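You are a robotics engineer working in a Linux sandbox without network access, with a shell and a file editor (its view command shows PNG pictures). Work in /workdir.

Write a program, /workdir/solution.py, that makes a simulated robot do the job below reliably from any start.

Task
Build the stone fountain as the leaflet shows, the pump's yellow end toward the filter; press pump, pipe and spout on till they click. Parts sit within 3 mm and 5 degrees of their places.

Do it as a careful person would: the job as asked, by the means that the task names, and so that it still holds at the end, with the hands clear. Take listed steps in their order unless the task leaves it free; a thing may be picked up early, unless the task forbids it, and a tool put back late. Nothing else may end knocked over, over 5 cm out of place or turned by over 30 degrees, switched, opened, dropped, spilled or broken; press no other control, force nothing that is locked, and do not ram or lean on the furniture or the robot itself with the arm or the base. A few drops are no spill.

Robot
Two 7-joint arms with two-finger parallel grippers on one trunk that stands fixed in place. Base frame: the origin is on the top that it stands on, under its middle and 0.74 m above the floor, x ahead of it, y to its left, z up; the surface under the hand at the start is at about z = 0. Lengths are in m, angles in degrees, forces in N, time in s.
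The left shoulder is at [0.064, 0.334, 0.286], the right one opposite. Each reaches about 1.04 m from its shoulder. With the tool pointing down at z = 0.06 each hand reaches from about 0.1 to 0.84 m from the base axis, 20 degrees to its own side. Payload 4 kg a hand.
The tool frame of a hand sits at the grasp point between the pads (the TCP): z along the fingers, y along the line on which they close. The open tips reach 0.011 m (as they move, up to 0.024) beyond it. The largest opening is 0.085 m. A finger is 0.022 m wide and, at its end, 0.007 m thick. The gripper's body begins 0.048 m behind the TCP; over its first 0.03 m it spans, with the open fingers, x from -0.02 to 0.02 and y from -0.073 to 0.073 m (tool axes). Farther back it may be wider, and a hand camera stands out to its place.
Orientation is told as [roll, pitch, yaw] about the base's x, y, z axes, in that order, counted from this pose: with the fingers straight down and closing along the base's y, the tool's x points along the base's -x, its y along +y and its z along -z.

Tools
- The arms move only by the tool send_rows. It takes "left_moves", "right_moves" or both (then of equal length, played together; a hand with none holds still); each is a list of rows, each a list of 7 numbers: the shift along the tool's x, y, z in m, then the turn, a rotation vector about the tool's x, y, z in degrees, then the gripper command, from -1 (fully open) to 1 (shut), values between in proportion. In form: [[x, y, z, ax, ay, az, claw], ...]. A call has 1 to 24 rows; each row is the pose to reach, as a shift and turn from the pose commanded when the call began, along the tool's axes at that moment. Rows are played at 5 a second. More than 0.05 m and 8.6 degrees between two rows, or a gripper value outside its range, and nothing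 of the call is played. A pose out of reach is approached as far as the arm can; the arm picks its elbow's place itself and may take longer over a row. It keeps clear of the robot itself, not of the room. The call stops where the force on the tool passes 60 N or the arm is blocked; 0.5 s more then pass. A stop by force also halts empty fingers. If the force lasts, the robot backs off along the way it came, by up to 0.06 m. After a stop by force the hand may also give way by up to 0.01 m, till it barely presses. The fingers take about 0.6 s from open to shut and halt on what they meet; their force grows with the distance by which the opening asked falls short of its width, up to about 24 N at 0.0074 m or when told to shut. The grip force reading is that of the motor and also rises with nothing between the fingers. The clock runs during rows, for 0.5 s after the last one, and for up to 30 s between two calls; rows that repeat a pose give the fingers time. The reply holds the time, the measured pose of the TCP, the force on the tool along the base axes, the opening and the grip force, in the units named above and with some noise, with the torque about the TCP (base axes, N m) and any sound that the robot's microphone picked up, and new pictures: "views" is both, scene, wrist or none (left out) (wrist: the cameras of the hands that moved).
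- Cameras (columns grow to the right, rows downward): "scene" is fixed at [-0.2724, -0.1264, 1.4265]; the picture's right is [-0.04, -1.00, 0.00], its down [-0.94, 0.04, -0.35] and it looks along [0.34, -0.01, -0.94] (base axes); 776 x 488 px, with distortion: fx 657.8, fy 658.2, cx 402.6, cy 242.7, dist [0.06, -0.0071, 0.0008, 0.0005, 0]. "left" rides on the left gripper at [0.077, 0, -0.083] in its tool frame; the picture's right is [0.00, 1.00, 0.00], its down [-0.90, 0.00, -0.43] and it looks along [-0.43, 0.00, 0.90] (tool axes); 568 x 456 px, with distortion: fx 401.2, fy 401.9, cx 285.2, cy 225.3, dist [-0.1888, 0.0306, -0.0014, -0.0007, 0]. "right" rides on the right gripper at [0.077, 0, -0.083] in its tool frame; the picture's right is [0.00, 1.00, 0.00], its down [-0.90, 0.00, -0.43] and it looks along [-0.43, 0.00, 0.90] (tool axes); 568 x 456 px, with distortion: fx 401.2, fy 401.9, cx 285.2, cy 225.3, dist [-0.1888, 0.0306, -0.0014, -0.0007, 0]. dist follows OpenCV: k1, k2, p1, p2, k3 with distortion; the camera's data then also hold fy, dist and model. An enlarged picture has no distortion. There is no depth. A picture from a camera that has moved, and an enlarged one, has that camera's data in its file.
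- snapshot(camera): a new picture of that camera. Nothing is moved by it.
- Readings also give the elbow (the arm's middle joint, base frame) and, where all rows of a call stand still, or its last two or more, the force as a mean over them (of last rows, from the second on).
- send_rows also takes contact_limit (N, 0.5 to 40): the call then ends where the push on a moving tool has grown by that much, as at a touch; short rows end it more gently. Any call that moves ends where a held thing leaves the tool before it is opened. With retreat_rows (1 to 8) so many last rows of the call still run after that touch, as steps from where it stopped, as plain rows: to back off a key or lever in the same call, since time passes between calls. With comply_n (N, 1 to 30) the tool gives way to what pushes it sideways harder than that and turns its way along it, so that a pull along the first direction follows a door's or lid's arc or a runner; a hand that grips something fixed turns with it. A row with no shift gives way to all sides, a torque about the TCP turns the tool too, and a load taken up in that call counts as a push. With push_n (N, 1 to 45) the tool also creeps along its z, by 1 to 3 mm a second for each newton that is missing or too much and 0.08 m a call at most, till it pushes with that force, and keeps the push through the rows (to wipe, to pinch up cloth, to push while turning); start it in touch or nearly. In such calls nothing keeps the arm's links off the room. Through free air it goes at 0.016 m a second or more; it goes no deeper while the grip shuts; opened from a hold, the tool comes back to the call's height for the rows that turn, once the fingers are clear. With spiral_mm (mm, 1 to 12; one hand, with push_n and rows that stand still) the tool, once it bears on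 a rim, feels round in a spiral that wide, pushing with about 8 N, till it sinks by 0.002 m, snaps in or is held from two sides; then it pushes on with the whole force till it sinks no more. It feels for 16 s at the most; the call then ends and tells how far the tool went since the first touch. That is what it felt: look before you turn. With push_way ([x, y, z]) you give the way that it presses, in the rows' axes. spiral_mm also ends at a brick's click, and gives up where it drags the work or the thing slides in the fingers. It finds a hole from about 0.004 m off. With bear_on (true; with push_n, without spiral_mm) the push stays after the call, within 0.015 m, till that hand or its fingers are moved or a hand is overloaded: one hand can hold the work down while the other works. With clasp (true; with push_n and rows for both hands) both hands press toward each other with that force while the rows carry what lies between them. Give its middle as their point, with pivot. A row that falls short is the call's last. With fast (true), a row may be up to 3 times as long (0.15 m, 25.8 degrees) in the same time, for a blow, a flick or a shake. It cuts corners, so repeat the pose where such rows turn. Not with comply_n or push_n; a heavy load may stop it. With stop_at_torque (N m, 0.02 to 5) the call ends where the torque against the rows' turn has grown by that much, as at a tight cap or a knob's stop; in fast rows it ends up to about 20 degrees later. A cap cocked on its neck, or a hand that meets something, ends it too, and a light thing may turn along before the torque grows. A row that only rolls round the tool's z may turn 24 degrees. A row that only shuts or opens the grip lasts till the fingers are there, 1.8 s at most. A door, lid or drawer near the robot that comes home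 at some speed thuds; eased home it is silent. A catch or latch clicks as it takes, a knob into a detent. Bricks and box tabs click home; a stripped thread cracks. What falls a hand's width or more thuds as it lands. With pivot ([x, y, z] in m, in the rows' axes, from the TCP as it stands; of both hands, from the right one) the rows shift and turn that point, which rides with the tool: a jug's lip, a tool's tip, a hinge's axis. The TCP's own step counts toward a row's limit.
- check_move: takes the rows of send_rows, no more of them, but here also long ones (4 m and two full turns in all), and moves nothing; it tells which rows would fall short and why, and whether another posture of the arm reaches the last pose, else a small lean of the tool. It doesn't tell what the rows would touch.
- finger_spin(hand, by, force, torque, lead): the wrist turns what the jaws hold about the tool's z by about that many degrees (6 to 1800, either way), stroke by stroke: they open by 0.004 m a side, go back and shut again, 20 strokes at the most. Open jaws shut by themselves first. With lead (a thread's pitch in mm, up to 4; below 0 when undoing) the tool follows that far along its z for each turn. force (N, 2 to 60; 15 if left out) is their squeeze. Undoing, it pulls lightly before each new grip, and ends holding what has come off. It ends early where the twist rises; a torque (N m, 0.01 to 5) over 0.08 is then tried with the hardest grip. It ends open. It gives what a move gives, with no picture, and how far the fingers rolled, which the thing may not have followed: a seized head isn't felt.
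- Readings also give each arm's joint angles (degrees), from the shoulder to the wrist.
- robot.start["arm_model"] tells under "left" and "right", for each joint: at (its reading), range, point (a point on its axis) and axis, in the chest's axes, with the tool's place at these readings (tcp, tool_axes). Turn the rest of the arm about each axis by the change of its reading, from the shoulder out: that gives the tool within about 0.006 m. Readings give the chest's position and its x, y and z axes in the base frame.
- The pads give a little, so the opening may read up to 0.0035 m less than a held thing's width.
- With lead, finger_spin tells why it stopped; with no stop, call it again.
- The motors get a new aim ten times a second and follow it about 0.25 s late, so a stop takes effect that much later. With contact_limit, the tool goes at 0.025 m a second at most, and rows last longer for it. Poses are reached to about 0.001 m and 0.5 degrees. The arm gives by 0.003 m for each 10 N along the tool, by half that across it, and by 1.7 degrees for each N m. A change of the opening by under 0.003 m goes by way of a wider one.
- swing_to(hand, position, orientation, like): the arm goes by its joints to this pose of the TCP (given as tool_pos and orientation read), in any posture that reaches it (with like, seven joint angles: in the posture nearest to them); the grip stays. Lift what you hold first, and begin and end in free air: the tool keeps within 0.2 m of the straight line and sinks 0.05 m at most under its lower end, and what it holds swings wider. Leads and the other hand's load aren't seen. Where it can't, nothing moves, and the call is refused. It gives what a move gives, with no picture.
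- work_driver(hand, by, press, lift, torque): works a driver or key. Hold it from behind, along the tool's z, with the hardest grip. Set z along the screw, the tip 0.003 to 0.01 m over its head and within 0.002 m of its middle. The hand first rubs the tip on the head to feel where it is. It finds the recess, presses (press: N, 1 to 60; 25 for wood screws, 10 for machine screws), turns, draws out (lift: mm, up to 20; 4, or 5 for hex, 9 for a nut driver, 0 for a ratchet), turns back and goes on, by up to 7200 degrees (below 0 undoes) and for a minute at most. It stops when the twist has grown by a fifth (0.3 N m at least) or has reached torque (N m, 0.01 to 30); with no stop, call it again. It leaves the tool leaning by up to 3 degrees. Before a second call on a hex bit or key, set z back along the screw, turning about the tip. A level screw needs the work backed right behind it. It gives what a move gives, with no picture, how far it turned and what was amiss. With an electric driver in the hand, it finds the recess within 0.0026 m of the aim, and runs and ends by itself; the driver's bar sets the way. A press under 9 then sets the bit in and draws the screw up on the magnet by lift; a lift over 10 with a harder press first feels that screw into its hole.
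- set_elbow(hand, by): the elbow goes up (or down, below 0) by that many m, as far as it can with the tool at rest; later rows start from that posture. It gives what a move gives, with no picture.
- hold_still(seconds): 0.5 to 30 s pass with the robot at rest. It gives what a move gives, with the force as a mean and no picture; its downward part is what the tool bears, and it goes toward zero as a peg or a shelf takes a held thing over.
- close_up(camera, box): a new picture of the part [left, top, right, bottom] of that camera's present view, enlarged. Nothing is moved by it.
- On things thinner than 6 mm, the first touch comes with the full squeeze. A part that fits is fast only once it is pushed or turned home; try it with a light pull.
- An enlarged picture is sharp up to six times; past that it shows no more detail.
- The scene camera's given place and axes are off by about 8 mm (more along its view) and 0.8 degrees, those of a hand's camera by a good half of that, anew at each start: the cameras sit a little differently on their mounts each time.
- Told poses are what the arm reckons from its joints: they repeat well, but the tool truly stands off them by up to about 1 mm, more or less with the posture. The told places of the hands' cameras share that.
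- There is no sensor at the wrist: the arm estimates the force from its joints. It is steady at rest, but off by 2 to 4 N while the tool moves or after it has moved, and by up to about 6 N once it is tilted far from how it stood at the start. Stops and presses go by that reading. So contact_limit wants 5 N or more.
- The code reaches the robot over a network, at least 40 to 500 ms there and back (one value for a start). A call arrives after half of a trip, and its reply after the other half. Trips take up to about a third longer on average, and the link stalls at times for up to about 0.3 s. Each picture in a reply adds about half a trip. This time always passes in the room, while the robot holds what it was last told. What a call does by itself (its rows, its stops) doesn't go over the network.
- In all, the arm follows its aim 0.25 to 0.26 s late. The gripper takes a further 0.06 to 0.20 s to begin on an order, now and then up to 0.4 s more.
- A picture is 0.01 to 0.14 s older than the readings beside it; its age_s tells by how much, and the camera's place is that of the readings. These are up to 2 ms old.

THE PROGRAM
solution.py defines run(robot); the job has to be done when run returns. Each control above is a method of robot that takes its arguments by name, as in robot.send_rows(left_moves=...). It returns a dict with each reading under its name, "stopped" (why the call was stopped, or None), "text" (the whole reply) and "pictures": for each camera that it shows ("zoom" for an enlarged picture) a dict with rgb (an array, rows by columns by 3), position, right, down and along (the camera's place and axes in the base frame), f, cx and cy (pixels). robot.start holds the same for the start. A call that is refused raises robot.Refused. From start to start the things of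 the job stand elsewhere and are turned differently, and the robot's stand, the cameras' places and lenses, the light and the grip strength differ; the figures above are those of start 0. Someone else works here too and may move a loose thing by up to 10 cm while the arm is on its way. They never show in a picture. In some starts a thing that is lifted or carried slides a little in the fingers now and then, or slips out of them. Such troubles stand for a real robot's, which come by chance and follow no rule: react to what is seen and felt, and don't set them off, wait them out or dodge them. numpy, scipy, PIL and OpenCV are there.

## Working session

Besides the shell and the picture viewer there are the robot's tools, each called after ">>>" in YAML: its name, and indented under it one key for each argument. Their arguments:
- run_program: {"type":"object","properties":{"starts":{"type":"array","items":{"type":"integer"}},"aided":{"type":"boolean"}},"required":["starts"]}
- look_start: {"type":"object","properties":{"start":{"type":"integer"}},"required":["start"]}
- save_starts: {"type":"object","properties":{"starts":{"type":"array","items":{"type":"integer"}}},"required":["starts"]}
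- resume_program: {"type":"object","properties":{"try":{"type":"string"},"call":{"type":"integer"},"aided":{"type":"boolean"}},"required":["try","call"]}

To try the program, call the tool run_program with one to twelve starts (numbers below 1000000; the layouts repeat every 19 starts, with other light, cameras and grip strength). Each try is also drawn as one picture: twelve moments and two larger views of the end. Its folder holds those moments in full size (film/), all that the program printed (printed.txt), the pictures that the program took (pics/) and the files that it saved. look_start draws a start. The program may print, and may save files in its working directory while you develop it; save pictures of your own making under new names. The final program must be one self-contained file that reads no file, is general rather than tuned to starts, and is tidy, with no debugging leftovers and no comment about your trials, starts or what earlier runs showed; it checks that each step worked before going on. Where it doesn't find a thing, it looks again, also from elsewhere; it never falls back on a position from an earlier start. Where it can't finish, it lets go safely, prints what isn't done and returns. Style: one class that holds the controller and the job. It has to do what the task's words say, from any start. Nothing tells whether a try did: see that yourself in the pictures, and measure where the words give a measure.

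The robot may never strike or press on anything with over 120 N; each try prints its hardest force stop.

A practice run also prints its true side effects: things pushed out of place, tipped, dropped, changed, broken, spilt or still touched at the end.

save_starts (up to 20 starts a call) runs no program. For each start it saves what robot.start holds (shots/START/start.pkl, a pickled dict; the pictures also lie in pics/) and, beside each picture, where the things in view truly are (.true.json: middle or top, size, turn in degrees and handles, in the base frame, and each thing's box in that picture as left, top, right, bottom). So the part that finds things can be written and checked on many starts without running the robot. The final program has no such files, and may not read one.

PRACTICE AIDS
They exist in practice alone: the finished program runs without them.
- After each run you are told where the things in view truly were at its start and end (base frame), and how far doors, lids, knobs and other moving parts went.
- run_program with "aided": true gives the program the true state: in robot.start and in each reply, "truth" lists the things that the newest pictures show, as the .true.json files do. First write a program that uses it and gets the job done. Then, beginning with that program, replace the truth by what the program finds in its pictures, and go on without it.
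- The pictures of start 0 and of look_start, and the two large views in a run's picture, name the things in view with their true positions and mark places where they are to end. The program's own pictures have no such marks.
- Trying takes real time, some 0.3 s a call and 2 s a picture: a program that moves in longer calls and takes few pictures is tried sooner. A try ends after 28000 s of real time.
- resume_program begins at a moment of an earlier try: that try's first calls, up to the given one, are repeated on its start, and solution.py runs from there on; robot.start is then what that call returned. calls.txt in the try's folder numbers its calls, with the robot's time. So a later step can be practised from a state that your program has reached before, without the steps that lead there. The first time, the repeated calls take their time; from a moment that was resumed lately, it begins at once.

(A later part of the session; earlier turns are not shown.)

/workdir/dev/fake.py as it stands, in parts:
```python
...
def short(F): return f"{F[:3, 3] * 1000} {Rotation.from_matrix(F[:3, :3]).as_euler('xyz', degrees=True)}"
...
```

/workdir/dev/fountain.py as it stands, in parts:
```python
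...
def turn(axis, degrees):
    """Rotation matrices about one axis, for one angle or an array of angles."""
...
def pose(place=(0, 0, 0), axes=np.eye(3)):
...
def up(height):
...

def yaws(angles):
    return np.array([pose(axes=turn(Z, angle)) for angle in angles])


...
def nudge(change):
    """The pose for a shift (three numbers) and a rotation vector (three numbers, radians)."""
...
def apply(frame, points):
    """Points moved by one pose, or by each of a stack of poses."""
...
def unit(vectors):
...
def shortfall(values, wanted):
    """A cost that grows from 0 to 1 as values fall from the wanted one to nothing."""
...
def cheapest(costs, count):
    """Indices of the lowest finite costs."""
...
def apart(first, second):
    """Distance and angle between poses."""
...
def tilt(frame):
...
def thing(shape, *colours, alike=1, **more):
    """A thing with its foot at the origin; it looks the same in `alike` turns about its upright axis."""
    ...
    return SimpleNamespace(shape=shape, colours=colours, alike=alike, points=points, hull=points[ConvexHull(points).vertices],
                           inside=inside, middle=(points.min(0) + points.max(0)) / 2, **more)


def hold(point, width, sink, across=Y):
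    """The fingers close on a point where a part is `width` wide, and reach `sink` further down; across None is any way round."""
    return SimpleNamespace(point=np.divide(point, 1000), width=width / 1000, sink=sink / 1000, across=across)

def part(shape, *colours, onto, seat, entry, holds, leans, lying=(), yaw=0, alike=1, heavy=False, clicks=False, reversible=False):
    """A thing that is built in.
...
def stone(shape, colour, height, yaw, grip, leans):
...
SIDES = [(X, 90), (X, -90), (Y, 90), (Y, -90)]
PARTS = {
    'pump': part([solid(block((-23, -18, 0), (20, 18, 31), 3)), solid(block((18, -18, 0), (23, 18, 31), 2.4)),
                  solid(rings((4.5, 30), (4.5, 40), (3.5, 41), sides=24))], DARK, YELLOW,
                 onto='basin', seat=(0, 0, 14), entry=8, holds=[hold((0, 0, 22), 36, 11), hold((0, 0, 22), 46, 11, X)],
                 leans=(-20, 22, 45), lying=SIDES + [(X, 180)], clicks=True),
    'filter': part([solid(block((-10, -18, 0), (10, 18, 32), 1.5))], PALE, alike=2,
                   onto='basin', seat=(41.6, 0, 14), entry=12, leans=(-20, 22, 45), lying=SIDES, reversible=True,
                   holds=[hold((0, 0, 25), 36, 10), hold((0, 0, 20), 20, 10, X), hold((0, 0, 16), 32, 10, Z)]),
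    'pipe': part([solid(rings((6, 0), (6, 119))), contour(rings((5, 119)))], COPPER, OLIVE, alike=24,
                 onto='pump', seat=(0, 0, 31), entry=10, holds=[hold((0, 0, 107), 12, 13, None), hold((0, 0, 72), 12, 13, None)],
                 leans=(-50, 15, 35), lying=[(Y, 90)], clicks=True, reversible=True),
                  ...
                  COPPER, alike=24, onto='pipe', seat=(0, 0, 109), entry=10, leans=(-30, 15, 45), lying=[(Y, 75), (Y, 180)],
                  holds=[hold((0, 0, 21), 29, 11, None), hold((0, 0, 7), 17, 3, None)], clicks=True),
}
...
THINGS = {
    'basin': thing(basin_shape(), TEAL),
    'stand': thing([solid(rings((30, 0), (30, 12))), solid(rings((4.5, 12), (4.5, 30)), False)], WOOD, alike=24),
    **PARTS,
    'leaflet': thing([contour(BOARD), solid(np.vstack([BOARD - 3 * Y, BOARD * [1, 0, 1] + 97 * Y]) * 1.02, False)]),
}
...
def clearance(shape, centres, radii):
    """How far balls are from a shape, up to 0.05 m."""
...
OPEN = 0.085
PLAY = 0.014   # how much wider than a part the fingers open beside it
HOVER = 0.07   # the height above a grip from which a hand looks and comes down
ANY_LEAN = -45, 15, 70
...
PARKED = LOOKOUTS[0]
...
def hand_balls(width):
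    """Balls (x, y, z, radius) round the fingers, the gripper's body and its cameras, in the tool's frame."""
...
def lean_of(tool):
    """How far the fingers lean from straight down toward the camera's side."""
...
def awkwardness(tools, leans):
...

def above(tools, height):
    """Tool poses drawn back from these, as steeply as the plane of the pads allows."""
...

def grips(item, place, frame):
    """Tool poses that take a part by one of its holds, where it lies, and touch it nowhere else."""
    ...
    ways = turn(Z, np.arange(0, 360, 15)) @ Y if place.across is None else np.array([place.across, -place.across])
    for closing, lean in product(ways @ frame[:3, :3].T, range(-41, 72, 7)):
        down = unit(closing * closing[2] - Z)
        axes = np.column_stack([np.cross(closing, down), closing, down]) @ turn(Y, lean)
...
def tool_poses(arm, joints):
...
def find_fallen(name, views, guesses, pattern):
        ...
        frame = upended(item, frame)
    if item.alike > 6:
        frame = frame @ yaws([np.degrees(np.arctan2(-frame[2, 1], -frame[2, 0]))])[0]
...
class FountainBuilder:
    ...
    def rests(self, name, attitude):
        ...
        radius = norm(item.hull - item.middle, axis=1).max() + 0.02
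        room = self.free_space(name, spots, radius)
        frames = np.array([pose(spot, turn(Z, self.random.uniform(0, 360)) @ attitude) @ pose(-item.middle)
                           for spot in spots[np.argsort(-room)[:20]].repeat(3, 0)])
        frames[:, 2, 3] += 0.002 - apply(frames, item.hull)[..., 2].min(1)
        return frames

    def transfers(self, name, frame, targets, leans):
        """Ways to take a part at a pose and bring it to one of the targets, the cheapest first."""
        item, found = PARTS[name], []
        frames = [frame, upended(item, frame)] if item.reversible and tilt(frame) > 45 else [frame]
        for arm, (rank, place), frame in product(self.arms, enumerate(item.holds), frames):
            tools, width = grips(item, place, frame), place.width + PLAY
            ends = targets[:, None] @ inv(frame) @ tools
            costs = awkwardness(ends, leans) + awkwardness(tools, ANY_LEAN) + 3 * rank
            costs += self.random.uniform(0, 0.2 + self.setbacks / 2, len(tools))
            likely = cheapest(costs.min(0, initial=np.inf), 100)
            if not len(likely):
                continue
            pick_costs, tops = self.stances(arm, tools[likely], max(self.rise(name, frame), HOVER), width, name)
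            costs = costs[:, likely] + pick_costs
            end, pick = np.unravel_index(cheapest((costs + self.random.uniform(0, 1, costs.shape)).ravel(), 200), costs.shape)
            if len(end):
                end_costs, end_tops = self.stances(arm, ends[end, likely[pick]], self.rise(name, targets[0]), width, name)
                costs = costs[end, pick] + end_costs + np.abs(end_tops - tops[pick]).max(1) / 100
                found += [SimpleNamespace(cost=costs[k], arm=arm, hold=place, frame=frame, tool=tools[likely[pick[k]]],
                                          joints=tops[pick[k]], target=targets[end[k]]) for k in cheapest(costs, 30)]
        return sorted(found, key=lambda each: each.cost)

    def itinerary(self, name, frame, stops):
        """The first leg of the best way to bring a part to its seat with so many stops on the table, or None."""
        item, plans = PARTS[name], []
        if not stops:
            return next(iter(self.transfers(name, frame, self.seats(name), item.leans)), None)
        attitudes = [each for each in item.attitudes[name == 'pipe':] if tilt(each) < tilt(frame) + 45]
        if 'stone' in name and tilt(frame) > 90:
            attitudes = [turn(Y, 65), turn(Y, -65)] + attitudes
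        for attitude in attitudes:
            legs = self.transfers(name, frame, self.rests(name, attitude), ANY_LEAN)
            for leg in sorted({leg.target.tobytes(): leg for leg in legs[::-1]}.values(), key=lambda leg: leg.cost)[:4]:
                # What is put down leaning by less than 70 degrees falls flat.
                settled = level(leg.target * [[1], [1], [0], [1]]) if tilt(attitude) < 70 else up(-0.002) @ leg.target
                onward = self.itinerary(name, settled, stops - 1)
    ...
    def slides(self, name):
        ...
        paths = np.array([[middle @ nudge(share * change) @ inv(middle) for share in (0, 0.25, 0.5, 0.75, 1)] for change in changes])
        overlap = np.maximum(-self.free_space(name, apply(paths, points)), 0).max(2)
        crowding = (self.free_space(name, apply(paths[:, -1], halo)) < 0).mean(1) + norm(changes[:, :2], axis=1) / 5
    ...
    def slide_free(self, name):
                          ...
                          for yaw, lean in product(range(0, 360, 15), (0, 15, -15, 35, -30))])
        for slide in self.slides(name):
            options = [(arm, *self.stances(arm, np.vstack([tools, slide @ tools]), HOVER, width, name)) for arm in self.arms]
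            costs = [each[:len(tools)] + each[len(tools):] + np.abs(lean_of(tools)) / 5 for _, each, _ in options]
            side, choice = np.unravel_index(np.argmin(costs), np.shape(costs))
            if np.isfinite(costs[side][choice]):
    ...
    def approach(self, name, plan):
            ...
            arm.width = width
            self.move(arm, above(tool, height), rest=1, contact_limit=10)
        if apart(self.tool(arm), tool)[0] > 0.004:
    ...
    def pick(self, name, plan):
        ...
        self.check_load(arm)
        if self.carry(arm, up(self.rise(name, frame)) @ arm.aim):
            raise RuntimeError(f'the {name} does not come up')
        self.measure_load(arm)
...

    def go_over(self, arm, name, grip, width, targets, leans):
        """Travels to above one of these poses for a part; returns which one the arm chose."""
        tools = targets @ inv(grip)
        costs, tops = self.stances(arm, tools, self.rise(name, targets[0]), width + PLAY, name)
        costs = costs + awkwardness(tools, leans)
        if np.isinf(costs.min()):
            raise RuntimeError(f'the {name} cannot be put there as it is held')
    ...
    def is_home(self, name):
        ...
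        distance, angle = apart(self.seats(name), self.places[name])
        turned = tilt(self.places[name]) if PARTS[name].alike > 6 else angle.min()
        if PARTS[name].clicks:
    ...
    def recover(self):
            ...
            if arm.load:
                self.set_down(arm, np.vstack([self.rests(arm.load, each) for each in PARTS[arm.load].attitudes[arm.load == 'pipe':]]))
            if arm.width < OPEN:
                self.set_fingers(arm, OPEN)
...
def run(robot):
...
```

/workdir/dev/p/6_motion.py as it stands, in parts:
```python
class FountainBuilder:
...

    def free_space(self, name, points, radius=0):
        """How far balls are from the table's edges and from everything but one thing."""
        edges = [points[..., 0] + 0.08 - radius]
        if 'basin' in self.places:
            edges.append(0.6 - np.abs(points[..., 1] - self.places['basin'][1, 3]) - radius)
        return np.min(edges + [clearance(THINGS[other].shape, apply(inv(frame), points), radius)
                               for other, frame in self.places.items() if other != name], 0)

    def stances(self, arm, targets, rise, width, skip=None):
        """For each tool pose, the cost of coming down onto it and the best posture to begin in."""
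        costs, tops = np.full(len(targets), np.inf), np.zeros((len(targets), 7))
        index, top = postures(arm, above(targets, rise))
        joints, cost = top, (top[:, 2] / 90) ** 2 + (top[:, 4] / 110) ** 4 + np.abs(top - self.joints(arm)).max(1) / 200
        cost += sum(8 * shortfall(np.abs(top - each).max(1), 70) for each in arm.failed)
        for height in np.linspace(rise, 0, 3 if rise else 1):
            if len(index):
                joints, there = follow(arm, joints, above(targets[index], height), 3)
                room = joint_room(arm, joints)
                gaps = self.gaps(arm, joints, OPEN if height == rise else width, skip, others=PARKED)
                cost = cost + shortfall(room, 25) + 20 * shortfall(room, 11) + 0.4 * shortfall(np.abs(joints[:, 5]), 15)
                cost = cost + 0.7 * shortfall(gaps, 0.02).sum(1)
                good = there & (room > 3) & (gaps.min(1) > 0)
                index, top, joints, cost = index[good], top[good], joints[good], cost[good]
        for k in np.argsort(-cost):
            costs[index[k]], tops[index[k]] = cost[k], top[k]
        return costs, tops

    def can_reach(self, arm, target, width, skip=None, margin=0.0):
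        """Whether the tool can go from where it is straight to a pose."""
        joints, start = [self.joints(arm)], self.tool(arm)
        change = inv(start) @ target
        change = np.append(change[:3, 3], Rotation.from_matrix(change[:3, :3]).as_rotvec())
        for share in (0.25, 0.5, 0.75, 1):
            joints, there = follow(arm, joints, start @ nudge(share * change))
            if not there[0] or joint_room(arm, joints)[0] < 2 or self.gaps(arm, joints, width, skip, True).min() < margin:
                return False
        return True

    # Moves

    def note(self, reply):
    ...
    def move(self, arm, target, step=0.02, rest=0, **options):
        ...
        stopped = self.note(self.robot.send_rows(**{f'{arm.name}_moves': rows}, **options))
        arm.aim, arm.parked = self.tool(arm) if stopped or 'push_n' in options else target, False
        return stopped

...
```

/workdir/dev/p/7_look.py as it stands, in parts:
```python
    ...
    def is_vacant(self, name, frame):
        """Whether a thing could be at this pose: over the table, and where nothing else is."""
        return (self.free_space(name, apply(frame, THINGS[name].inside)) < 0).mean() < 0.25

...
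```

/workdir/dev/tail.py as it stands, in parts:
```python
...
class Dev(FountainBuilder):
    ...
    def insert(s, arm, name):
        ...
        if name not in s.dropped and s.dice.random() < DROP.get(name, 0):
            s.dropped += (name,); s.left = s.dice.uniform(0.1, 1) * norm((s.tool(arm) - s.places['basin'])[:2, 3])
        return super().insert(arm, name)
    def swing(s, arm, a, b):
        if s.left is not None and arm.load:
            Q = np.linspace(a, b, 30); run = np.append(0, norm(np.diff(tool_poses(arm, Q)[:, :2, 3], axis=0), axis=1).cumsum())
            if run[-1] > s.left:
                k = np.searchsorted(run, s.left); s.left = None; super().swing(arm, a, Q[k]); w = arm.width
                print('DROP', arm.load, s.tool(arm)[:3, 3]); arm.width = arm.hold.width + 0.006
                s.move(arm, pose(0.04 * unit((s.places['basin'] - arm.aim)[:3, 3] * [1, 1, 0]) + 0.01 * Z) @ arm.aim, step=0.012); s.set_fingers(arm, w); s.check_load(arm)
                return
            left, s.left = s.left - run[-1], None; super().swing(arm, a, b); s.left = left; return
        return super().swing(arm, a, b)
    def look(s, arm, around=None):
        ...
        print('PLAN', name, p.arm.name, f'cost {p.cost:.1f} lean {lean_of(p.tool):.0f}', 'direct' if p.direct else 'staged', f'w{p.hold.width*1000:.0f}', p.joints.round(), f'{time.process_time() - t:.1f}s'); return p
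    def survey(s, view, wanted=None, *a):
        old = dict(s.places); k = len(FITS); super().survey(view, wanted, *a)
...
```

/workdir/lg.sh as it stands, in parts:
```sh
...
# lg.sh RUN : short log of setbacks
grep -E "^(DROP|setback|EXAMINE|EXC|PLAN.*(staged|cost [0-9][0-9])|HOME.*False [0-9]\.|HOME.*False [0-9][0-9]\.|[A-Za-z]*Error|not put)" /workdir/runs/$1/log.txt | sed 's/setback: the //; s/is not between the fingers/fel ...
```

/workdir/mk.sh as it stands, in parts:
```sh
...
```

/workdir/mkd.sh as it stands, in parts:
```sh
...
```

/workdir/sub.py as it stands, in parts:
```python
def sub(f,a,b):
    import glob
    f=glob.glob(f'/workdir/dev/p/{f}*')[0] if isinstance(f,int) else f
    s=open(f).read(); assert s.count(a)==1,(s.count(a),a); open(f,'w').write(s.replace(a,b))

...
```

```bash
cd /workdir && cp -r dev/p /tmp/p_028 && python3 - <<'E'
import sys; sys.path.insert(0,'/workdir')
from sub import sub, cut
sub(1,'''def yaws(angles):''','''def shifted(frames, shifts):
    result = frames.copy()
    result[..., :3, 3] += shifts
    return result


def yaws(angles):''')
cut(3,'def above(tools','def grips(','')
sub(3,'''    for closing, lean in product(ways @ frame[:3, :3].T, range(-41, 72, 7)):
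''','''    for closing, lean in product(ways @ frame[:3, :3].T, range(-41, 72, 7)) if sink > 0.002 else ():
''')
cut(6,'    def free_space(','    def can_reach(','''    def free_space(self, name, points, radius=0):
        """How far balls are from everything but one thing."""
        return np.min([clearance(THINGS[other].shape, apply(inv(frame), points), radius)
                       for other, frame in self.places.items() if other != name], 0)

    def table_space(self, name, points, radius=0):
        """How far balls are from the table's edges and from everything but one thing."""
        aside = np.abs(points[..., 1] - self.places['basin'][1, 3]) if 'basin' in self.places else 0
        return np.minimum(np.minimum(points[..., 0] + 0.08, 0.6 - aside) - radius, self.free_space(name, points, radius))

    def ways_out(self, name, frame, tools, width):
        """For tool poses at a part, the cost and direction of drawing both clear: steeply if there is room, else along the fingers."""
        ways = unit(np.array([Z - tools[:, :3, 1] * tools[:, 2:3, 1], -tools[:, :3, 2]]))
        shifts = np.linspace(0, HOVER, 12)[:, None, None, None, None] * ways[:, :, None]
        balls, hull = hand_balls(width), PARTS[name].hull
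        centres = apply(tools, balls[:, :3]) + shifts
        room = np.minimum(self.free_space(name, centres, balls[:, 3]), centres[..., 2] - balls[:, 3] + 0.002).min((0, 3))
        overlap = np.maximum(-self.free_space(name, apply(frame, hull[::len(hull) // 20]) + shifts), 0).max(3)
        slant = 2 if self.rise(name, frame) < 0.04 and (name != 'pipe' or tilt(frame) > 20) else np.inf
        costs = np.where(room > 0, 3 * shortfall(room, 0.005), np.inf) + 1500 * (overlap.max(0) - overlap[0]) + [[0], [slant]]
        return costs.min(0), ways[costs.argmin(0), np.arange(len(tools))]

    def stances(self, arm, targets, lifts, width, skip=None):
        """For each tool pose, the cost of coming onto it from where it is shifted by its lift, and the best posture to begin in."""
        costs, tops, lifts = np.full(len(targets), np.inf), np.zeros((len(targets), 7)), np.broadcast_to(lifts, (len(targets), 3))
        index, top = postures(arm, shifted(targets, lifts))
        joints, cost = top, (top[:, 2] / 90) ** 2 + (top[:, 4] / 110) ** 4 + np.abs(top - self.joints(arm)).max(1) / 200
        cost += sum(8 * shortfall(np.abs(top - each).max(1), 70) for each in arm.failed)
        for share in (1, 0.5, 0) if lifts.any() else (1,):
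            if len(index):
                joints, there = follow(arm, joints, shifted(targets[index], share * lifts[index]), 3)
                room = joint_room(arm, joints)
                gaps = self.gaps(arm, joints, OPEN if share == 1 else width, skip, others=PARKED)
                cost = cost + shortfall(room, 25) + 20 * shortfall(room, 11) + 0.4 * shortfall(np.abs(joints[:, 5]), 15)
                cost = cost + 0.7 * shortfall(gaps, 0.02).sum(1)
                good = there & (room > 3) & (gaps.min(1) > 0)
                index, top, joints, cost = index[good], top[good], joints[good], cost[good]
        for k in np.argsort(-cost):
            costs[index[k]], tops[index[k]] = cost[k], top[k]
        return costs, tops

''')
sub(6,'''        arm.aim, arm.parked = self.tool(arm) if stopped or 'push_n' in options else target, False
''','''        short = stopped or 'push_n' in options or apart(self.tool(arm), target)[0] > 0.0055
        arm.aim, arm.parked = self.tool(arm) if short else target, False
''')
s=open('dev/p/7_look.py').read().replace('self.free_space','self.table_space'); open('dev/p/7_look.py','w').write(s)
sub(8,"room = self.free_space(name, spots, radius)","room = self.table_space(name, spots, radius)")
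sub(8,"overlap = np.maximum(-self.free_space(name, apply(paths","overlap = np.maximum(-self.table_space(name, apply(paths")
cut(8,"        for arm, (rank, place), frame in product(self.arms","        return sorted(found, key=lambda each: each.cost)",'''        for (rank, place), frame in product(enumerate(item.holds), frames):
            tools, width = grips(item, place, frame), place.width + PLAY
            ends = targets[:, None] @ inv(frame) @ tools
            costs = awkwardness(ends, leans) + awkwardness(tools, ANY_LEAN) + 3 * rank
            likely = np.isfinite(costs).any(0)
            if not likely.any():
                continue
            tools, ends = tools[likely], ends[:, likely]
            way_costs, ways = self.ways_out(name, frame, tools, width)
            costs = costs[:, likely] + way_costs + self.random.uniform(0, 0.2 + self.setbacks / 2, len(tools))
            likely = cheapest(costs.min(0), 100)
            tools, ends, ways, costs = tools[likely], ends[:, likely], ways[likely], costs[:, likely]
            for arm in self.arms if len(tools) else ():
                pick_costs, tops = self.stances(arm, tools, max(self.rise(name, frame), HOVER) * ways, width, name)
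                total = costs + pick_costs
                end, pick = np.unravel_index(cheapest((total + self.random.uniform(0, 1, total.shape)).ravel(), 200), total.shape)
                if len(end):
                    end_costs, end_tops = self.stances(arm, ends[end, pick], self.rise(name, targets[0]) * Z, width, name)
                    total = total[end, pick] + end_costs + np.abs(end_tops - tops[pick]).max(1) / 100
                    found += [SimpleNamespace(cost=total[k], arm=arm, hold=place, frame=frame, tool=tools[pick[k]], way=ways[pick[k]],
                                              joints=tops[pick[k]], target=targets[end[k]]) for k in cheapest(total, 30)]
''')
sub(8,'''        for slide in self.slides(name):
            options = [(arm, *self.stances(arm, np.vstack([tools, slide @ tools]), HOVER, width, name)) for arm in self.arms]
            costs = [each[:len(tools)] + each[len(tools):] + np.abs(lean_of(tools)) / 5 for _, each, _ in options]
''','''        way_costs, ways = self.ways_out(name, self.places[name], tools, width)
        for slide in self.slides(name):
            options = [(arm, *self.stances(arm, tools, HOVER * ways, width, name)) for arm in self.arms]
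            costs = [each + self.stances(arm, slide @ tools, HOVER * Z, width, name)[0] + way_costs + np.abs(lean_of(tools)) / 5
                     for arm, each, _ in options]
''')
sub(8,"self.move(arm, above(tool, height), rest=1, contact_limit=10)","self.move(arm, shifted(tool, height * plan.way), rest=1, contact_limit=10)")
sub(8,'''        if self.carry(arm, up(self.rise(name, frame)) @ arm.aim):
''','''        rise = self.rise(name, frame)
        if self.carry(arm, shifted(arm.aim, rise * Z if rise > 0.04 or plan.way[2] > 0.99 else 0.05 * plan.way)):
''')
sub(8,'''    def go_over(self, arm, name, grip, width, targets, leans):
        """Travels to above one of these poses for a part; returns which one the arm chose."""
        tools = targets @ inv(grip)
        costs, tops = self.stances(arm, tools, self.rise(name, targets[0]), width + PLAY, name)
        costs = costs + awkwardness(tools, leans)
''','''    def go_over(self, arm, name, grip, width, targets, leans):
        """Travels to above one of these poses for a part, if possible one that it can rest in; returns which one."""
        tools = targets @ inv(grip)
        costs, tops = self.stances(arm, tools, self.rise(name, targets[0]) * Z, width + PLAY, name)
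        costs += awkwardness(tools, leans) + 50 * norm(targets[:, None, 2, :3] - np.array(PARTS[name].attitudes)[:, 2], axis=2).min(1)
''')
sub(8,'''                self.set_down(arm, np.vstack([self.rests(arm.load, each) for each in PARTS[arm.load].attitudes[arm.load == 'pipe':]]))
''','''                attitudes = PARTS[arm.load].attitudes[arm.load == 'pipe':] + [(self.tool(arm) @ arm.grip)[:3, :3]]
                self.set_down(arm, np.vstack([self.rests(arm.load, each) for each in attitudes]))
''')
E
./mk.sh dev/tail.py; cat dev/t_plan.py
```

```text
1580 dev/fountain.py
import sys; sys.path.insert(0,'dev')
from fake import *
import time
def setup(s,upto=None):
    P=truth(s); b=FountainBuilder(Fake(s)); del b.places['unseen']; b.places.update(P)
    b.places.update(wall=pose((P['leaflet'][0,3]+0.11)*X), side=pose((P['basin'][1,3]-0.59)*Y))
    for a in b.arms: b.readings=b.robot.set(a.name,PARKED); a.aim=b.tool(a)
    for k in list(PARTS)[:list(PARTS).index(upto) if upto else 0]: b.places[k]=b.seats(k)[0]; b.built.append(k)
    return b
def say(b,n):
    t=time.time()
    try: p=b.plan(n); return p,f"{n[:4]} {p.arm.name[0]}{p.cost:.0f}@{lean_of(p.tool):.0f}w{p.hold.width*1000:.0f}{'' if p.direct else '>%.0f'%tilt(p.target)}({time.time()-t:.0f}s)"
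    except RuntimeError: return None,f'{n[:4].upper()}({time.time()-t:.0f}s)'
if __name__=='__main__':
  for s in range(9):
    b=setup(s); o=[]
    for n,item in PARTS.items():
        o.append(say(b,n)[1]); b.places[n]=b.seats(n)[0]; b.built.append(n)
    print(s,*o)
```

```bash
cd /workdir && python3 - <<'E'
import sys; sys.path.insert(0,'/workdir')
from sub import sub, cut
cut(8,"    def transfers(self","    def itinerary(",'''    def transfers(self, name, frame, targets, leans):
        """Ways to take a part at a pose and bring it to one of the targets, the cheapest first."""
        item = PARTS[name]
        frames = [frame, upended(item, frame)] if item.reversible and tilt(frame) > 45 else [frame]
        found = [leg for place, frame in product(item.holds, frames) for leg in self.transfers_by(name, place, frame, targets, leans)]
        return sorted(found, key=lambda leg: leg.cost)

    def transfers_by(self, name, place, frame, targets, leans):
        """Yields the best transfers, for each arm, in which a part is held at one place."""
        tools, width = grips(PARTS[name], place, frame), place.width + PLAY
        hands = inv(frame) @ tools
        if PARTS[name].round:
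            hands[:, :3] = turn(Z, np.degrees(np.arctan2(hands[:, 0, 1], hands[:, 1, 1]))) @ hands[:, :3]
        costs = awkwardness(targets[:, None] @ hands, leans) + awkwardness(tools, ANY_LEAN) + place.cost
        likely = np.isfinite(costs).any(0)
        if not likely.any():
            return
        tools, hands = tools[likely], hands[likely]
        way_costs, ways = self.ways_out(name, frame, tools, width)
        costs = costs[:, likely] + way_costs + self.random.uniform(0, 0.2 + self.setbacks / 2, len(tools))
        likely = cheapest(costs.min(0), 100)
        tools, hands, ways, costs = tools[likely], hands[likely], ways[likely], costs[:, likely]
        for arm in self.arms if len(tools) else ():
            pick_costs, tops = self.stances(arm, tools, max(self.rise(name, frame), HOVER) * ways, width, name)
            total = costs + pick_costs
            end, pick = np.unravel_index(cheapest((total + self.random.uniform(0, 1, total.shape)).ravel(), 200), total.shape)
            if len(end):
                end_costs, end_tops = self.stances(arm, targets[end] @ hands[pick], self.rise(name, targets[0]) * Z, width, name)
                total = total[end, pick] + end_costs + np.abs(end_tops - tops[pick]).max(1) / 100
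                for best in cheapest(total, 30):
                    k = pick[best]
                    yield SimpleNamespace(cost=total[best], arm=arm, hold=place, frame=tools[k] @ inv(hands[k]), tool=tools[k],
                                          way=ways[k], joints=tops[k], target=targets[end[best]])

''')
sub(8,'''        frames = np.array([pose(spot, turn(Z, self.random.uniform(0, 360)) @ attitude) @ pose(-item.middle)
                           for spot in spots[np.argsort(-room)[:20]].repeat(3, 0)])
''','''        frames = np.array([pose(spot, turn(Z, self.random.uniform(0, 360)) @ attitude @ turn(Z, roll * item.round)) @ pose(-item.middle)
                           for spot, roll in product(spots[np.argsort(-room)[:20]], (0, 180, 0))])
''')
sub(2,'''def hold(point, width, sink, across=Y):''','''def hold(point, width, sink, across=Y, cost=0):''')
sub(2,"sink=sink / 1000, across=across)","sink=sink / 1000, across=across, cost=cost)")
sub(2,"hold((0, 0, 22), 46, 11, X)","hold((0, 0, 22), 46, 11, X, 3)")
sub(2,"hold((0, 0, 20), 20, 10, X), hold((0, 0, 16), 32, 10, Z)","hold((0, 0, 20), 20, 10, X, 3), hold((0, 0, 16), 32, 10, Z, 6)")
sub(2,"hold((0, 0, 72), 12, 13, None)","hold((0, 0, 72), 12, 13, None, 3)")
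sub(2,"hold((0, 0, 7), 17, 3, None)","hold((0, 0, 7), 17, 3, None, 3)")
sub(2,"inside=inside, middle=(points.min(0) + points.max(0)) / 2, **more)","inside=inside, middle=(points.min(0) + points.max(0)) / 2, round=alike > 6, **more)")
sub(5,"if item.alike > 6:","if item.round:")
sub(8,"if PARTS[name].alike > 6 else","if PARTS[name].round else")
s=open('dev/t_plan.py').read()
s=s.replace("except RuntimeError:","except AttributeError:").replace("""w{p.hold.width*1000:.0f}""","""{'s' if p.way[2]<.99 else ''}w{p.hold.width*1000:.0f}""")
open('dev/t_plan.py','w').write(s)
E
./mk.sh dev/tail.py; (python3 dev/t_plan.py &  python3 dev/t_fall.py 8 spout pump; wait)
```

```text
1587 dev/fountain.py
spout in 75:r10@-13w29>0(7s) 180:l19@64w17>75(5s) 180:l30@64w17>75(12s) 0:l2@22w29(8s) 75:r25@57sw17>75(6s) 0:l8@-6w29(6s) 75:(14s) 180:r22@64w17>75(4s)
spout by 0:l2@15w29(5s) 180:l23@64sw17>75(3s) 0:r2@15w29(7s) 75:l13@15w29>75(6s) 180:l23@8w17>180(19s) 180:l21@64w17>75(3s) 75:l10@-34w29(1s) 180:r21@64w17>75(3s)
spout table 0:r3@15w29(3s) 180:l19@64w17>75(3s) 0:r2@15w29(4s) 0:r2@15w29(3s) 75:l7@-34w29(1s) 0:l8@-20w29(3s) 75:r15@-20w29(0s) 180:l17@64w17>75(5s)
pump in 90:(1s) 180:l23@-27w36>90(2s) 90:l15@-27w46>0(2s) 90:(1s) 180:r22@-34w36>90(7s) 90:(1s) 90:(1s) 90:(1s)
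pump by 90:(1s) 90:(1s) 0:l7@15w36(1s) 0:r15@29sw36(0s) 180:r26@8w36>180(17s) 90:r15@15w36>90(1s) 90:l11@-27w36>0(2s) 180:r26@-34sw46>90(5s)
0 pump l4@22w36(1s) filt l5@1w36(1s) pipe l1@15w12(10s) cove l3@36w32(3s) blac r8@43w57(0s) red  l11@8w52>0(2s) gree r12@43w47>0(2s) whit l5@22w40(0s) spou r2@15w29(6s)
1 pump r5@29w36(1s) filt r3@15w36(2s) pipe l1@15w12(10s) cove r3@36w32(4s) blac l4@36w57(0s) red  l5@36w52(0s) gree l6@22w47(0s) whit r7@36w40(0s) spou l2@15w29(5s)
2 pump l3@22w36(1s) filt l9@43w36(1s) pipe l1@15w12(11s) cove r3@36w32(4s) blac r3@36w57(0s) red  r4@29w52(0s) gree r6@22w47(0s) whit r16@57w40(0s) spou r2@15w29(5s)
3 pump l4@22w36(1s) filt l3@22w36(2s) pipe r1@15w12(10s) cove r3@36w32(3s) blac r4@36w57(0s) red  r5@29w52(0s) gree r9@36w47(0s) whit l5@22w40(0s) spou r2@15w29(8s)
4 pump l4@29w36(1s) filt r5@15w36(1s) pipe r1@15w12(9s) cove l3@36w32(4s) blac r6@36w57(0s) red  l4@29w52(0s) gree l6@22w47(0s) whit r6@29w40(0s) spou r2@15w29(6s)
5 pump l5@22w36(1s) filt r5@22w36(1s) pipe l1@15w12(9s) cove r3@36w32(3s) blac l6@36w57(0s) red  l6@29w52(0s) gree r6@29w47(0s) whit l4@22w40(0s) spou l2@22w29(5s)
6 pump r4@8w36(1s) filt r4@15w36(2s) pipe r1@15w12(9s) cove l3@36w32(4s) blac r4@36w57(0s) red  l4@29w52(0s) gree r6@29w47(0s) whit r4@29w40(0s) spou l2@15w29(5s)
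7 pump l4@8w36(1s) filt r5@22w36(1s) pipe r1@15w12(8s) cove l3@36w32(3s) blac l3@36w57(0s) red  r9@43w52(0s) gree l4@29w47(0s) whit l6@22w40(1s) spou r2@15w29(4s)
8 pump l5@8w36(1s) filt l4@8w36(2s) pipe r1@15w12(9s) cove r3@36w32(3s) blac r5@36w57(0s) red  r7@43w52(0s) gree l4@22w47(1s) whit l6@22w40(0s) spou l2@22w29(4s)
pump table 90:r21@29w46>90(6s) 90:(1s) 0:r8@22w46(0s) 90:r14@-34w46>0(2s) 90:l10@-34w36>0(2s) 90:l31@22w46>90(17s) 90:r13@-20w36>0(1s) 90:r12@-20w36>0(1s)
```

```bash
cd /workdir && python3 - <<'E'
import sys; sys.path.insert(0,'/workdir')
from sub import sub, cut
cut(6,"    def ways_out(","    def stances(",'''    def ways_out(self, name, frame, tools, width):
        """For tool poses at a part, the cost and direction of drawing both clear: steeply if there is room, else along the fingers."""
        balls, hull = hand_balls(width), PARTS[name].hull
        centres, corners = apply(tools, balls[:, :3]), apply(frame, hull[::len(hull) // 12])
        fits = self.free_space(name, centres, balls[:, 3]).min(1) > 0
        costs, ways = np.full(len(tools), np.inf), unit(Z - tools[:, :3, 1] * tools[:, 2:3, 1])
        guided = self.rise(name, frame) > 0.04 or (name == 'pipe' and tilt(frame) < 20)
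        for toll, way in [(0, ways.copy()), (2, -tools[:, :3, 2])][:2 - guided]:
            index = np.flatnonzero(fits & (costs > toll))
            shifts = np.linspace(0, HOVER, 12)[:, None, None, None] * way[index, None]
            room = self.free_space(name, centres[index, :FINGER_BALLS] + shifts, balls[:FINGER_BALLS, 3]).min((0, 2))
            overlap = np.maximum(-self.free_space(name, corners + shifts[::2]), 0).max(2)
            cost = np.where(room > 0, toll + 3 * shortfall(room, 0.005) + 1500 * (overlap.max(0) - overlap[0]), np.inf)
            better = cost < costs[index]
            costs[index[better]], ways[index[better]] = cost[better], way[index[better]]
        return costs, ways

''')
sub(3,"ANY_LEAN = -45, 15, 70\n","ANY_LEAN = -45, 15, 70\nFINGER_BALLS = 12   # so many of a hand's balls are the fingers'\n")
sub(2,'''onto='basin', seat=(0, 0, 14), entry=8, holds=[hold((0, 0, 22), 36, 11), hold((0, 0, 22), 46, 11, X, 3)],
                 leans=(-20, 22, 45), lying=SIDES + [(X, 180)], clicks=True),''','''onto='basin', seat=(0, 0, 14), entry=8, leans=(-20, 22, 45), lying=SIDES + [(X, 180)], clicks=True,
                 holds=[hold((0, 0, 22), 36, 11), hold((0, 0, 22), 46, 11, X, 3), hold((0, 0, 20.5), 41, 8, Z, 8)]),''')
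E
./mk.sh dev/tail.py; (python3 dev/t_fall.py 12 pump filter &  python3 dev/t_fall.py 8 pipe black white; wait)
```

```text
1593 dev/fountain.py
pipe in 90:l19@22w12>90(3s) 90:(2s) 90:(2s) 90:l16@-6w12>90(5s) 90:r17@15w12>90(5s) 90:r19@15w12>90(3s) 90:r16@29w12>90(5s) 90:(2s)
pipe by 90:(3s) 90:l18@29w12(1s) 90:l13@15w12>90(8s) 90:l12@43w12(1s) 90:r16@36sw12(0s) 90:l14@29w12(1s) 90:l15@29w12(1s) 90:(4s)
pump in 90:(0s) 180:l23@-27w36>90(2s) 90:l15@-27w46>0(2s) 90:(1s) 180:r22@-34w36>90(6s) 90:r22@15w41>90(30s) 90:r30@22w41>90(4s) 90:r27@29w41>90(4s) 180:r22@-27w36>90(7s) 90:l17@-20w46>0(1s) 90:l30@50w41>90(3s) 90:r26@36w41>90(3s)
pipe table 90:l7@57w12(4s) 90:r13@22w12>90(11s) 90:l7@50w12(4s) 90:l13@29w12>90(12s) 90:l7@43w12(3s) 90:r8@43w12(2s) 90:l7@57w12(4s) 90:r10@43w12(2s)
black stone in 180:(0s) 180:(0s) 180:(0s) 0:(0s) 0:(0s) 180:(0s) 180:(0s) 180:(0s)
black stone by 180:r25@-34w57>65(1s) 180:(0s) 0:(0s) 180:(0s) 0:(0s) 0:(0s) 180:(0s) 0:(0s)
black stone table 0:r6@36w57(0s) 180:(0s) 180:r15@-41w57>65(1s) 0:r7@36w57(0s) 180:l16@-41w57>65(1s) 0:l4@36w57(0s) 180:r13@-41w57>65(1s) 180:r16@-41w57>65(0s)
white stone in 0:l8@8w40(1s) 180:(0s) 180:r24@22w40>180(8s) 0:(0s) 0:(0s) 0:(0s) 0:(0s) 180:(0s)
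pump by 90:(1s) 90:r23@15w41>90(3s) 0:l7@15w36(0s) 0:r15@29sw36(0s) 180:r26@8w36>180(15s) 90:r15@15w36>90(3s) 90:l11@-27w36>0(2s) 180:r26@-34sw46>90(3s) 90:(1s) 180:l35@-20w46>180(21s) 90:(0s) 90:l26@15w41>90(4s)
white stone by 0:l16@-6w40(0s) 180:(0s) 0:l7@22w40(0s) 0:l9@8w40(0s) 180:r27@8w40>180(4s) 180:r24@15w40>180(4s) 180:r31@22w40>180(15s) 180:(0s)
white stone table 0:r7@36w40(0s) 180:(0s) 0:(0s) 0:r7@22w40(0s) 180:l17@64w40>65(1s) 0:l4@22w40(0s) 180:l19@64w40>65(1s) 180:r21@15w40>180(4s)
pump table 90:r28@-41w41>90(4s) 90:l26@22w41>90(3s) 0:r8@22w46(0s) 90:r14@-34w46>0(2s) 90:l10@-34w36>0(2s) 90:l27@50w41>90(4s) 90:r13@-20w36>0(1s) 90:r12@-20w36>0(1s) 90:r14@-27w46>0(2s) 0:r6@-13w36(1s) 90:r13@-34w46>0(1s) 90:l14@-34w46>0(1s)
filter in 90:l27@15w32>90(7s) 90:l27@-13w36>90(1s) 90:l20@-20w20>0(1s) 90:l16@-27w20>0(2s) 90:l13@-27w20>0(3s) 0:r10@15w20>0(3s) 90:r21@-20w20>0(1s) 90:r28@22w32>90(6s) 90:r27@15w32>90(9s) 0:(0s) 0:r10@22w20>0(3s) 90:r28@22w32>90(5s)
filter by 90:(1s) 90:r27@29w32>90(5s) 0:r4@15w36(0s) 90:(1s) 90:r25@8w36>90(1s) 90:r23@8w36>90(4s) 90:r13@-34w20>0(2s) 90:r30@22w32>90(5s) 90:r28@29w32>90(8s) 90:(1s) 90:r16@-41sw20>0(2s) 90:l23@15w32>90(7s)
filter table 90:r13@-34w20>0(1s) 90:l27@29w32>90(6s) 0:l10@15w20>0(2s) 0:r4@8w36(1s) 90:r14@-27w20>0(2s) 0:l9@-20w36(0s) 90:r14@-27w20>0(2s) 90:r11@-34w36>0(1s) 90:l13@-34w20>0(2s) 0:l5@29w36(1s) 90:r14@-34w20>0(2s) 90:l14@-41w20>0(1s)
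```

```bash
cd /workdir && for f in runs/0{19,2*}_*/log.txt; do awk -v f=$f '/^DROP/{d=NR} /^  \[/{l=$0} /not between the fingers/{ if (NR-d>6) print substr(f,6,11), $3, substr(l,1,62)}' $f; done | cut -c1-100
```

```text
019_start5/ black   [153] t281 send_ l [ 416.  -373.5  101.3] F[-0.3, 0.9, -0.6]
019_start5/ black   [169] t315 send_ r [ 423.8 -370.8  104. ] F[-0.8, 0.0, -1.2]
020_start1/ red   [173] t283 swing l [ 238.3 -153.2  140.8] F[-1.2, -0.4, 0.8]
020_start1/ red   [229] t378 swing r [446.3 149.1 131.9] F[2.5, 0.6, 1.5] o44.
020_start3/ pipe   [85] t177 swing l [352.9 -67.9 257.4] F[-1.0, -1.8, 0.3] o8.
021_start5/ pipe   [85] t142 send_ l [329.2 137.9 160.8] F[-0.4, 0.6, -1.4] o8.
021_start6/ green   [195] t308 swing r [ 387.9 -136.5  215.1] F[0.0, -0.4, 0.1] 
025_start23 pump   [52] t96 swing r [255.  250.3  55.5] F[0.9, -1.5, 1.4] o41.8
025_start25 filter   [70] t122 swing r [230.5 211.6  77. ] F[-0.6, 0.8, 0.4] o32.
025_start25 filter   [261] t432 swing r [248.1 324.4  71.9] F[-0.3, -0.4, 0.7] o3
025_start7/ pump   [25] t53 send_ l [218.3  50.5  64.7] F[0.3, 2.1, -0.7] o32.5
028_start21 green   [276] t446 swing r [ 419.1 -243.9  121.6] F[1.5, 0.9, -1.2] 
028_start21 green   [297] t479 swing r [ 429.6 -264.3   96.1] F[0.7, 0.2, -1.5] 
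028_start21 spout   [431] t708 swing r [ 429.9 -127.8  133.3] F[-0.1, 0.6, 0.1] 
028_start21 spout   [657] t1435 swing r [ 418.4 -222.6  158.7] F[0.4, 0.6, -0.4]
028_start7/ filter   [54] t95 send_ r [136.4 202.9  69.4] F[1.2, 0.7, -1.5] o31.6
028_start7/ cover   [153] t246 swing l [464.8 208.2 191.2] F[-0.9, 1.2, 2.7] o23
028_start8/ green   [210] t396 send_ l [ 306.9 -262.4   55.8] F[2.6, 1.3, -1.5] 
```

```bash
cd /workdir && cat > dev/t_why.py <<'E'
import sys; sys.path.insert(0,'/workdir/dev')
from t_fall import *
n=next(k for k in PARTS if k.startswith(sys.argv[1]))
for s in map(int,sys.argv[3:]):
    b=setup(s%9,n); f=fallen(b,n,sys.argv[2],np.random.default_rng(s)); b.places[n]=f; b.fallen.add(n)
    d=(f-b.places['basin'])[:2,3]; print(s,'r %.0f'%(norm(d)*1000),'closing vs radial %.0f'%np.degrees(np.arccos(abs(unit(d)@f[:2,1]))),f[:3,3].round(3),end=' ')
    for h in PARTS[n].holds:
        T=grips(PARTS[n],h,f); B=hand_balls(h.width+PLAY)
        if not len(T): continue
        C=apply(T,B[:,:3]); G={o:clearance(THINGS[o].shape,apply(inv(F),C),B[:,3]) for o,F in b.places.items() if o!=n}
        g=np.min(list(G.values()),0); k=g.min(1).argmax(); j=g[k].argmin()
        print('|',len(T),'best gap %.1f'%(g[k,j]*1000),'lean %.0f'%lean_of(T[k]),'ball',j,min(G,key=lambda o:G[o][k,j]), np.isfinite(b.ways_out(n,f,T,h.width+PLAY)[0]).sum(),end=' ')
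    print()
E
python3 dev/t_why.py white in 1 3 4 5 6 7; python3 dev/t_why.py black in 0 1 2 3; python3 dev/t_why.py black by 1 2 3 4 5;  python3 dev/t_why.py white table 1 2; python3 dev/t_why.py pipe in 1 2 7
```

```text
1 r 57 closing vs radial 61 [ 0.34 -0.05  0.07] | 34 best gap -4.3 lean 43 ball 3 black stone 0 
3 r 67 closing vs radial 26 [ 0.38 -0.13  0.06] | 34 best gap -3.2 lean 22 ball 6 basin 0 
4 r 54 closing vs radial 29 [ 0.31 -0.09  0.06] | 34 best gap -12.2 lean 64 ball 9 black stone 0 
5 r 73 closing vs radial 17 [ 0.26 -0.1   0.06] | 34 best gap -13.6 lean 71 ball 9 black stone 0 
6 r 64 closing vs radial 35 [ 0.34 -0.05  0.06] | 34 best gap -13.6 lean 71 ball 3 black stone 0 
7 r 70 closing vs radial 24 [ 0.41 -0.14  0.07] | 34 best gap -4.0 lean 22 ball 0 basin 0 
0 r 51 closing vs radial 3 [ 0.24 -0.14  0.08] | 31 best gap -7.3 lean 29 ball 0 cover 0 
1 r 45 closing vs radial 0 [ 0.4  -0.12  0.08] | 31 best gap -9.8 lean 22 ball 9 pipe 0 
2 r 50 closing vs radial 15 [ 0.38 -0.02  0.08] | 31 best gap -4.3 lean -27 ball 1 cover 0 
3 r 49 closing vs radial 26 [ 0.33 -0.24  0.06] | 32 best gap -1.0 lean -41 ball 7 cover 0 
1 r 133 closing vs radial 0 [ 0.42 -0.21  0.02] | 31 best gap -12.7 lean 50 ball 4 basin 0 
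2 r 152 closing vs radial 2 [0.23 0.07 0.  ] | 32 best gap -14.1 lean 64 ball 11 basin 0 
3 r 147 closing vs radial 19 [ 0.25 -0.3   0.02] | 31 best gap -3.9 lean 64 ball 4 basin 0 
4 r 145 closing vs radial 0 [0.43 0.04 0.  ] | 32 best gap -18.2 lean -6 ball 11 basin 0 
5 r 152 closing vs radial 4 [ 0.44 -0.06  0.  ] | 32 best gap -15.6 lean 57 ball 5 basin 0 
1 r 261 closing vs radial 42 [0.55 0.12 0.02] | 34 best gap -9.4 lean 57 ball 10 leaflet 0 
2 r 335 closing vs radial 71 [ 0.51 -0.28  0.  ] | 34 best gap -4.4 lean 71 ball 6 leaflet 0 
1 r 67 closing vs radial 47 [ 0.34 -0.03  0.02] | 408 best gap -7.1 lean 8 ball 9 basin 0 | 397 best gap -6.5 lean -6 ball 4 filter 0 
2 r 83 closing vs radial 51 [0.39 0.11 0.02] | 408 best gap -1.2 lean 1 ball 5 basin 0 | 397 best gap -2.7 lean 8 ball 5 basin 0 
7 r 51 closing vs radial 54 [ 0.35 -0.12  0.02] | 408 best gap -1.1 lean 43 ball 1 basin 0 | 397 best gap -3.1 lean -41 ball 6 pump 0 
```

```bash
cd /workdir && python3 - <<'E'
import sys; sys.path.insert(0,'/workdir')
from sub import sub, cut
sub(8,'''        item = PARTS[name]
        frames = [frame, upended(item, frame)] if item.reversible and tilt(frame) > 45 else [frame]
        found = [leg for place, frame in product(item.holds, frames) for leg in self.transfers_by(name, place, frame, targets, leans)]
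''','''        found = [leg for each in handholds(PARTS[name], frame) for leg in self.transfers_by(name, *each, targets, leans)]
''')
sub(5,'''def best_of(fits):''','''def handholds(item, frame):
    """Pairs of a part's holds and of the poses that it can be taken to lie in."""
    return list(product(item.holds, [frame, upended(item, frame)] if item.reversible and tilt(frame) > 45 else [frame]))


def best_of(fits):''')
cut(8,"    def slides(","    # Taking a part",'''    def slides(self, name):
        """Shifts and twists along which a part can slide, those first after which most grips have room."""
        item, frame = PARTS[name], self.places[name]
        middle, points = pose(apply(frame, item.middle)), apply(up(0.002) @ frame, [*item.hull[::len(item.hull) // 60], *item.inside])
        changes = self.random.uniform(-1, 1, (300, 6)) * [0.06, 0.06, 0, 0, 0, 1] * self.random.uniform(0.3, 1, (300, 1))
        paths = np.array([[middle @ nudge(share * change) @ inv(middle) for share in (0, 0.25, 0.5, 0.75, 1)] for change in changes])
        overlap = np.maximum(-self.table_space(name, apply(paths, points)), 0).max(2)
        gaps = []
        for place, lying in handholds(item, frame):
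            tools, balls = grips(item, place, lying), hand_balls(place.width + PLAY)
            tools = paths[:, -2:, None] @ tools[cheapest(awkwardness(tools, ANY_LEAN), 24)[::3]]
            gaps.append(self.free_space(name, apply(tools, balls[:, :3]), balls[:, 3]).min(3))
        room = np.exp(np.minimum(np.concatenate(gaps, 2), 0.002) / 0.006).mean((1, 2))
        return paths[np.argsort(600 * (overlap.max(1) - overlap[:, 0]) + 0.3 * np.abs(changes[:, 5]) - np.log(room))[:10], -1]

''')
sub(2,'''def stone(shape, colour, height, yaw, grip, leans):
    return part(shape, colour, onto='pipe', seat=(0, 0, height), entry=119 - height, yaw=yaw, holds=[grip], leans=leans,''','''def stone(shape, colour, height, yaw, leans, *holds):
    return part(shape, colour, onto='pipe', seat=(0, 0, height), entry=119 - height, yaw=yaw, holds=holds, leans=leans,''')
sub(2,"hold((4, 0, 12), 57, 9), (27, 36, 48))","(27, 36, 48), hold((4, 0, 12), 57, 9))")
sub(2,"hold((0, 0, 11), 52, 8), (17, 30, 50))","(17, 30, 50), hold((0, 0, 11), 52, 8))")
sub(2,"hold((-3, 0, 11), 46.6, 8), (0, 25, 50))","(0, 25, 50), hold((-3, 0, 11), 46.6, 8))")
sub(2,"hold((0, 0, 10), 39.7, 7), (0, 25, 50))","(0, 25, 50), hold((0, 0, 10), 39.7, 7))")
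E
./mk.sh dev/tail.py; python3 - <<'E'
import sys; sys.path.insert(0,'/workdir/dev')
from fountain import *
for n in ('green stone','white stone','red stone','black stone'):
    H=PARTS[n].hull*1000; o=[]
    for a in range(0,180,10):
        d=turn(Z,a)@X; e=turn(Z,a)@Y; p=H@d; i,j=p.argmax(),p.argmin()
        o.append(f'{a}:{np.ptp(p):.0f}({H[i]@e:.0f},{H[j]@e:.0f})')
    print(n,*o)
E
```

```text
1600 dev/fountain.py
green stone 0:68(0,-3) 10:68(-3,-0) 20:67(-6,2) 30:65(-8,5) 40:62(-10,7) 50:59(-12,8) 60:55(-13,9) 70:51(-9,10) 80:48(-5,9) 90:47(4,5) 100:48(9,-5) 110:51(9,-9) 120:55(9,-13) 130:59(8,-12) 140:62(7,-10) 150:65(5,-8) 160:66(2,-6) 170:67(-0,-3)
white stone 0:52(0,3) 10:52(-2,-1) 20:52(-4,1) 30:51(-6,3) 40:49(-7,4) 50:47(-8,5) 60:45(-6,6) 70:43(-6,7) 80:41(-7,3) 90:40(-0,0) 100:41(7,-3) 110:43(10,-3) 120:45(6,-6) 130:47(5,-5) 140:49(4,-7) 150:51(3,-5) 160:52(1,-4) 170:52(-3,-2)
red stone 0:85(0,0) 10:85(-1,4) 20:83(-8,8) 30:80(-11,8) 40:76(-14,10) 50:71(-16,17) 60:65(-17,18) 70:59(-13,19) 80:55(-7,12) 90:52(-0,5) 100:54(7,-18) 110:59(13,-19) 120:65(17,-18) 130:71(16,-17) 140:76(14,-10) 150:80(11,-8) 160:83(8,-4) 170:85(4,-1)
black stone 0:104(0,-4) 10:103(-9,2) 20:101(-14,7) 30:96(-19,15) 40:90(-22,19) 50:83(-20,22) 60:74(-22,24) 70:66(-16,24) 80:60(-15,22) 90:57(-0,-7) 100:60(15,-16) 110:67(22,-24) 120:75(22,-23) 130:83(21,-22) 140:90(19,-19) 150:96(15,-15) 160:100(10,-10) 170:103(5,-5)
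```

```bash
cd /workdir && python3 - <<'E'
import sys; sys.path.insert(0,'/workdir'); sys.path.insert(0,'/workdir/dev')
from sub import sub, cut
from fountain import *
print(PARTS['green stone'].middle, PARTS['white stone'].middle)
sub(2,"hold((-3, 0, 11), 46.6, 8))","hold((-3, 0, 11), 46.6, 8), hold((1, 0, 11), 67.6, 8, X, 10))")
sub(2,"hold((0, 0, 10), 39.7, 7))","hold((0, 0, 10), 39.7, 7), hold((0.7, 0, 10), 52, 7, X, 7))")
s=open('dev/tail.py').read()
s=s.replace("s.left = s.dice.uniform(0.1, 1) * norm((s.tool(arm) - s.places['basin'])[:2, 3])","s.left = s.dice.uniform(0.05, 0.19)")
a=s.index("            Q = np.linspace(a, b, 30); run"); b=s.index("                print('DROP'")
s=s[:a]+"""            Q = np.linspace(a, b, 30); near = norm(tool_poses(arm, Q)[:, :2, 3] - s.places['basin'][:2, 3], axis=1) < s.left
            if near.any():
                k = near.argmax(); s.left = None; super().swing(arm, a, Q[k]); w = arm.width
"""+s[b:]
s=s.replace("            left, s.left = s.left - run[-1], None; super().swing(arm, a, b); s.left = left; return\n","")
s=s.replace("""    def survey(s, view,""","""    def slide_free(s, name):
        print('SLIDE', s.robot.n, name, short(s.places[name]), 'r', norm((s.places[name] - s.places['basin'])[:2, 3])); return super().slide_free(name)
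    def survey(s, view,""")
open('dev/tail.py','w').write(s)
E
sed -i 's/(DROP|setback/(DROP|SLIDE|setback/' lg.sh; ./mkd.sh '{n: 0.6 for n in PARTS}'
```

```text
[ 0.00126425 -0.0002696   0.00985   ] [ 0.00065945 -0.00039382  0.009     ]
1600 dev/fountain.py
```

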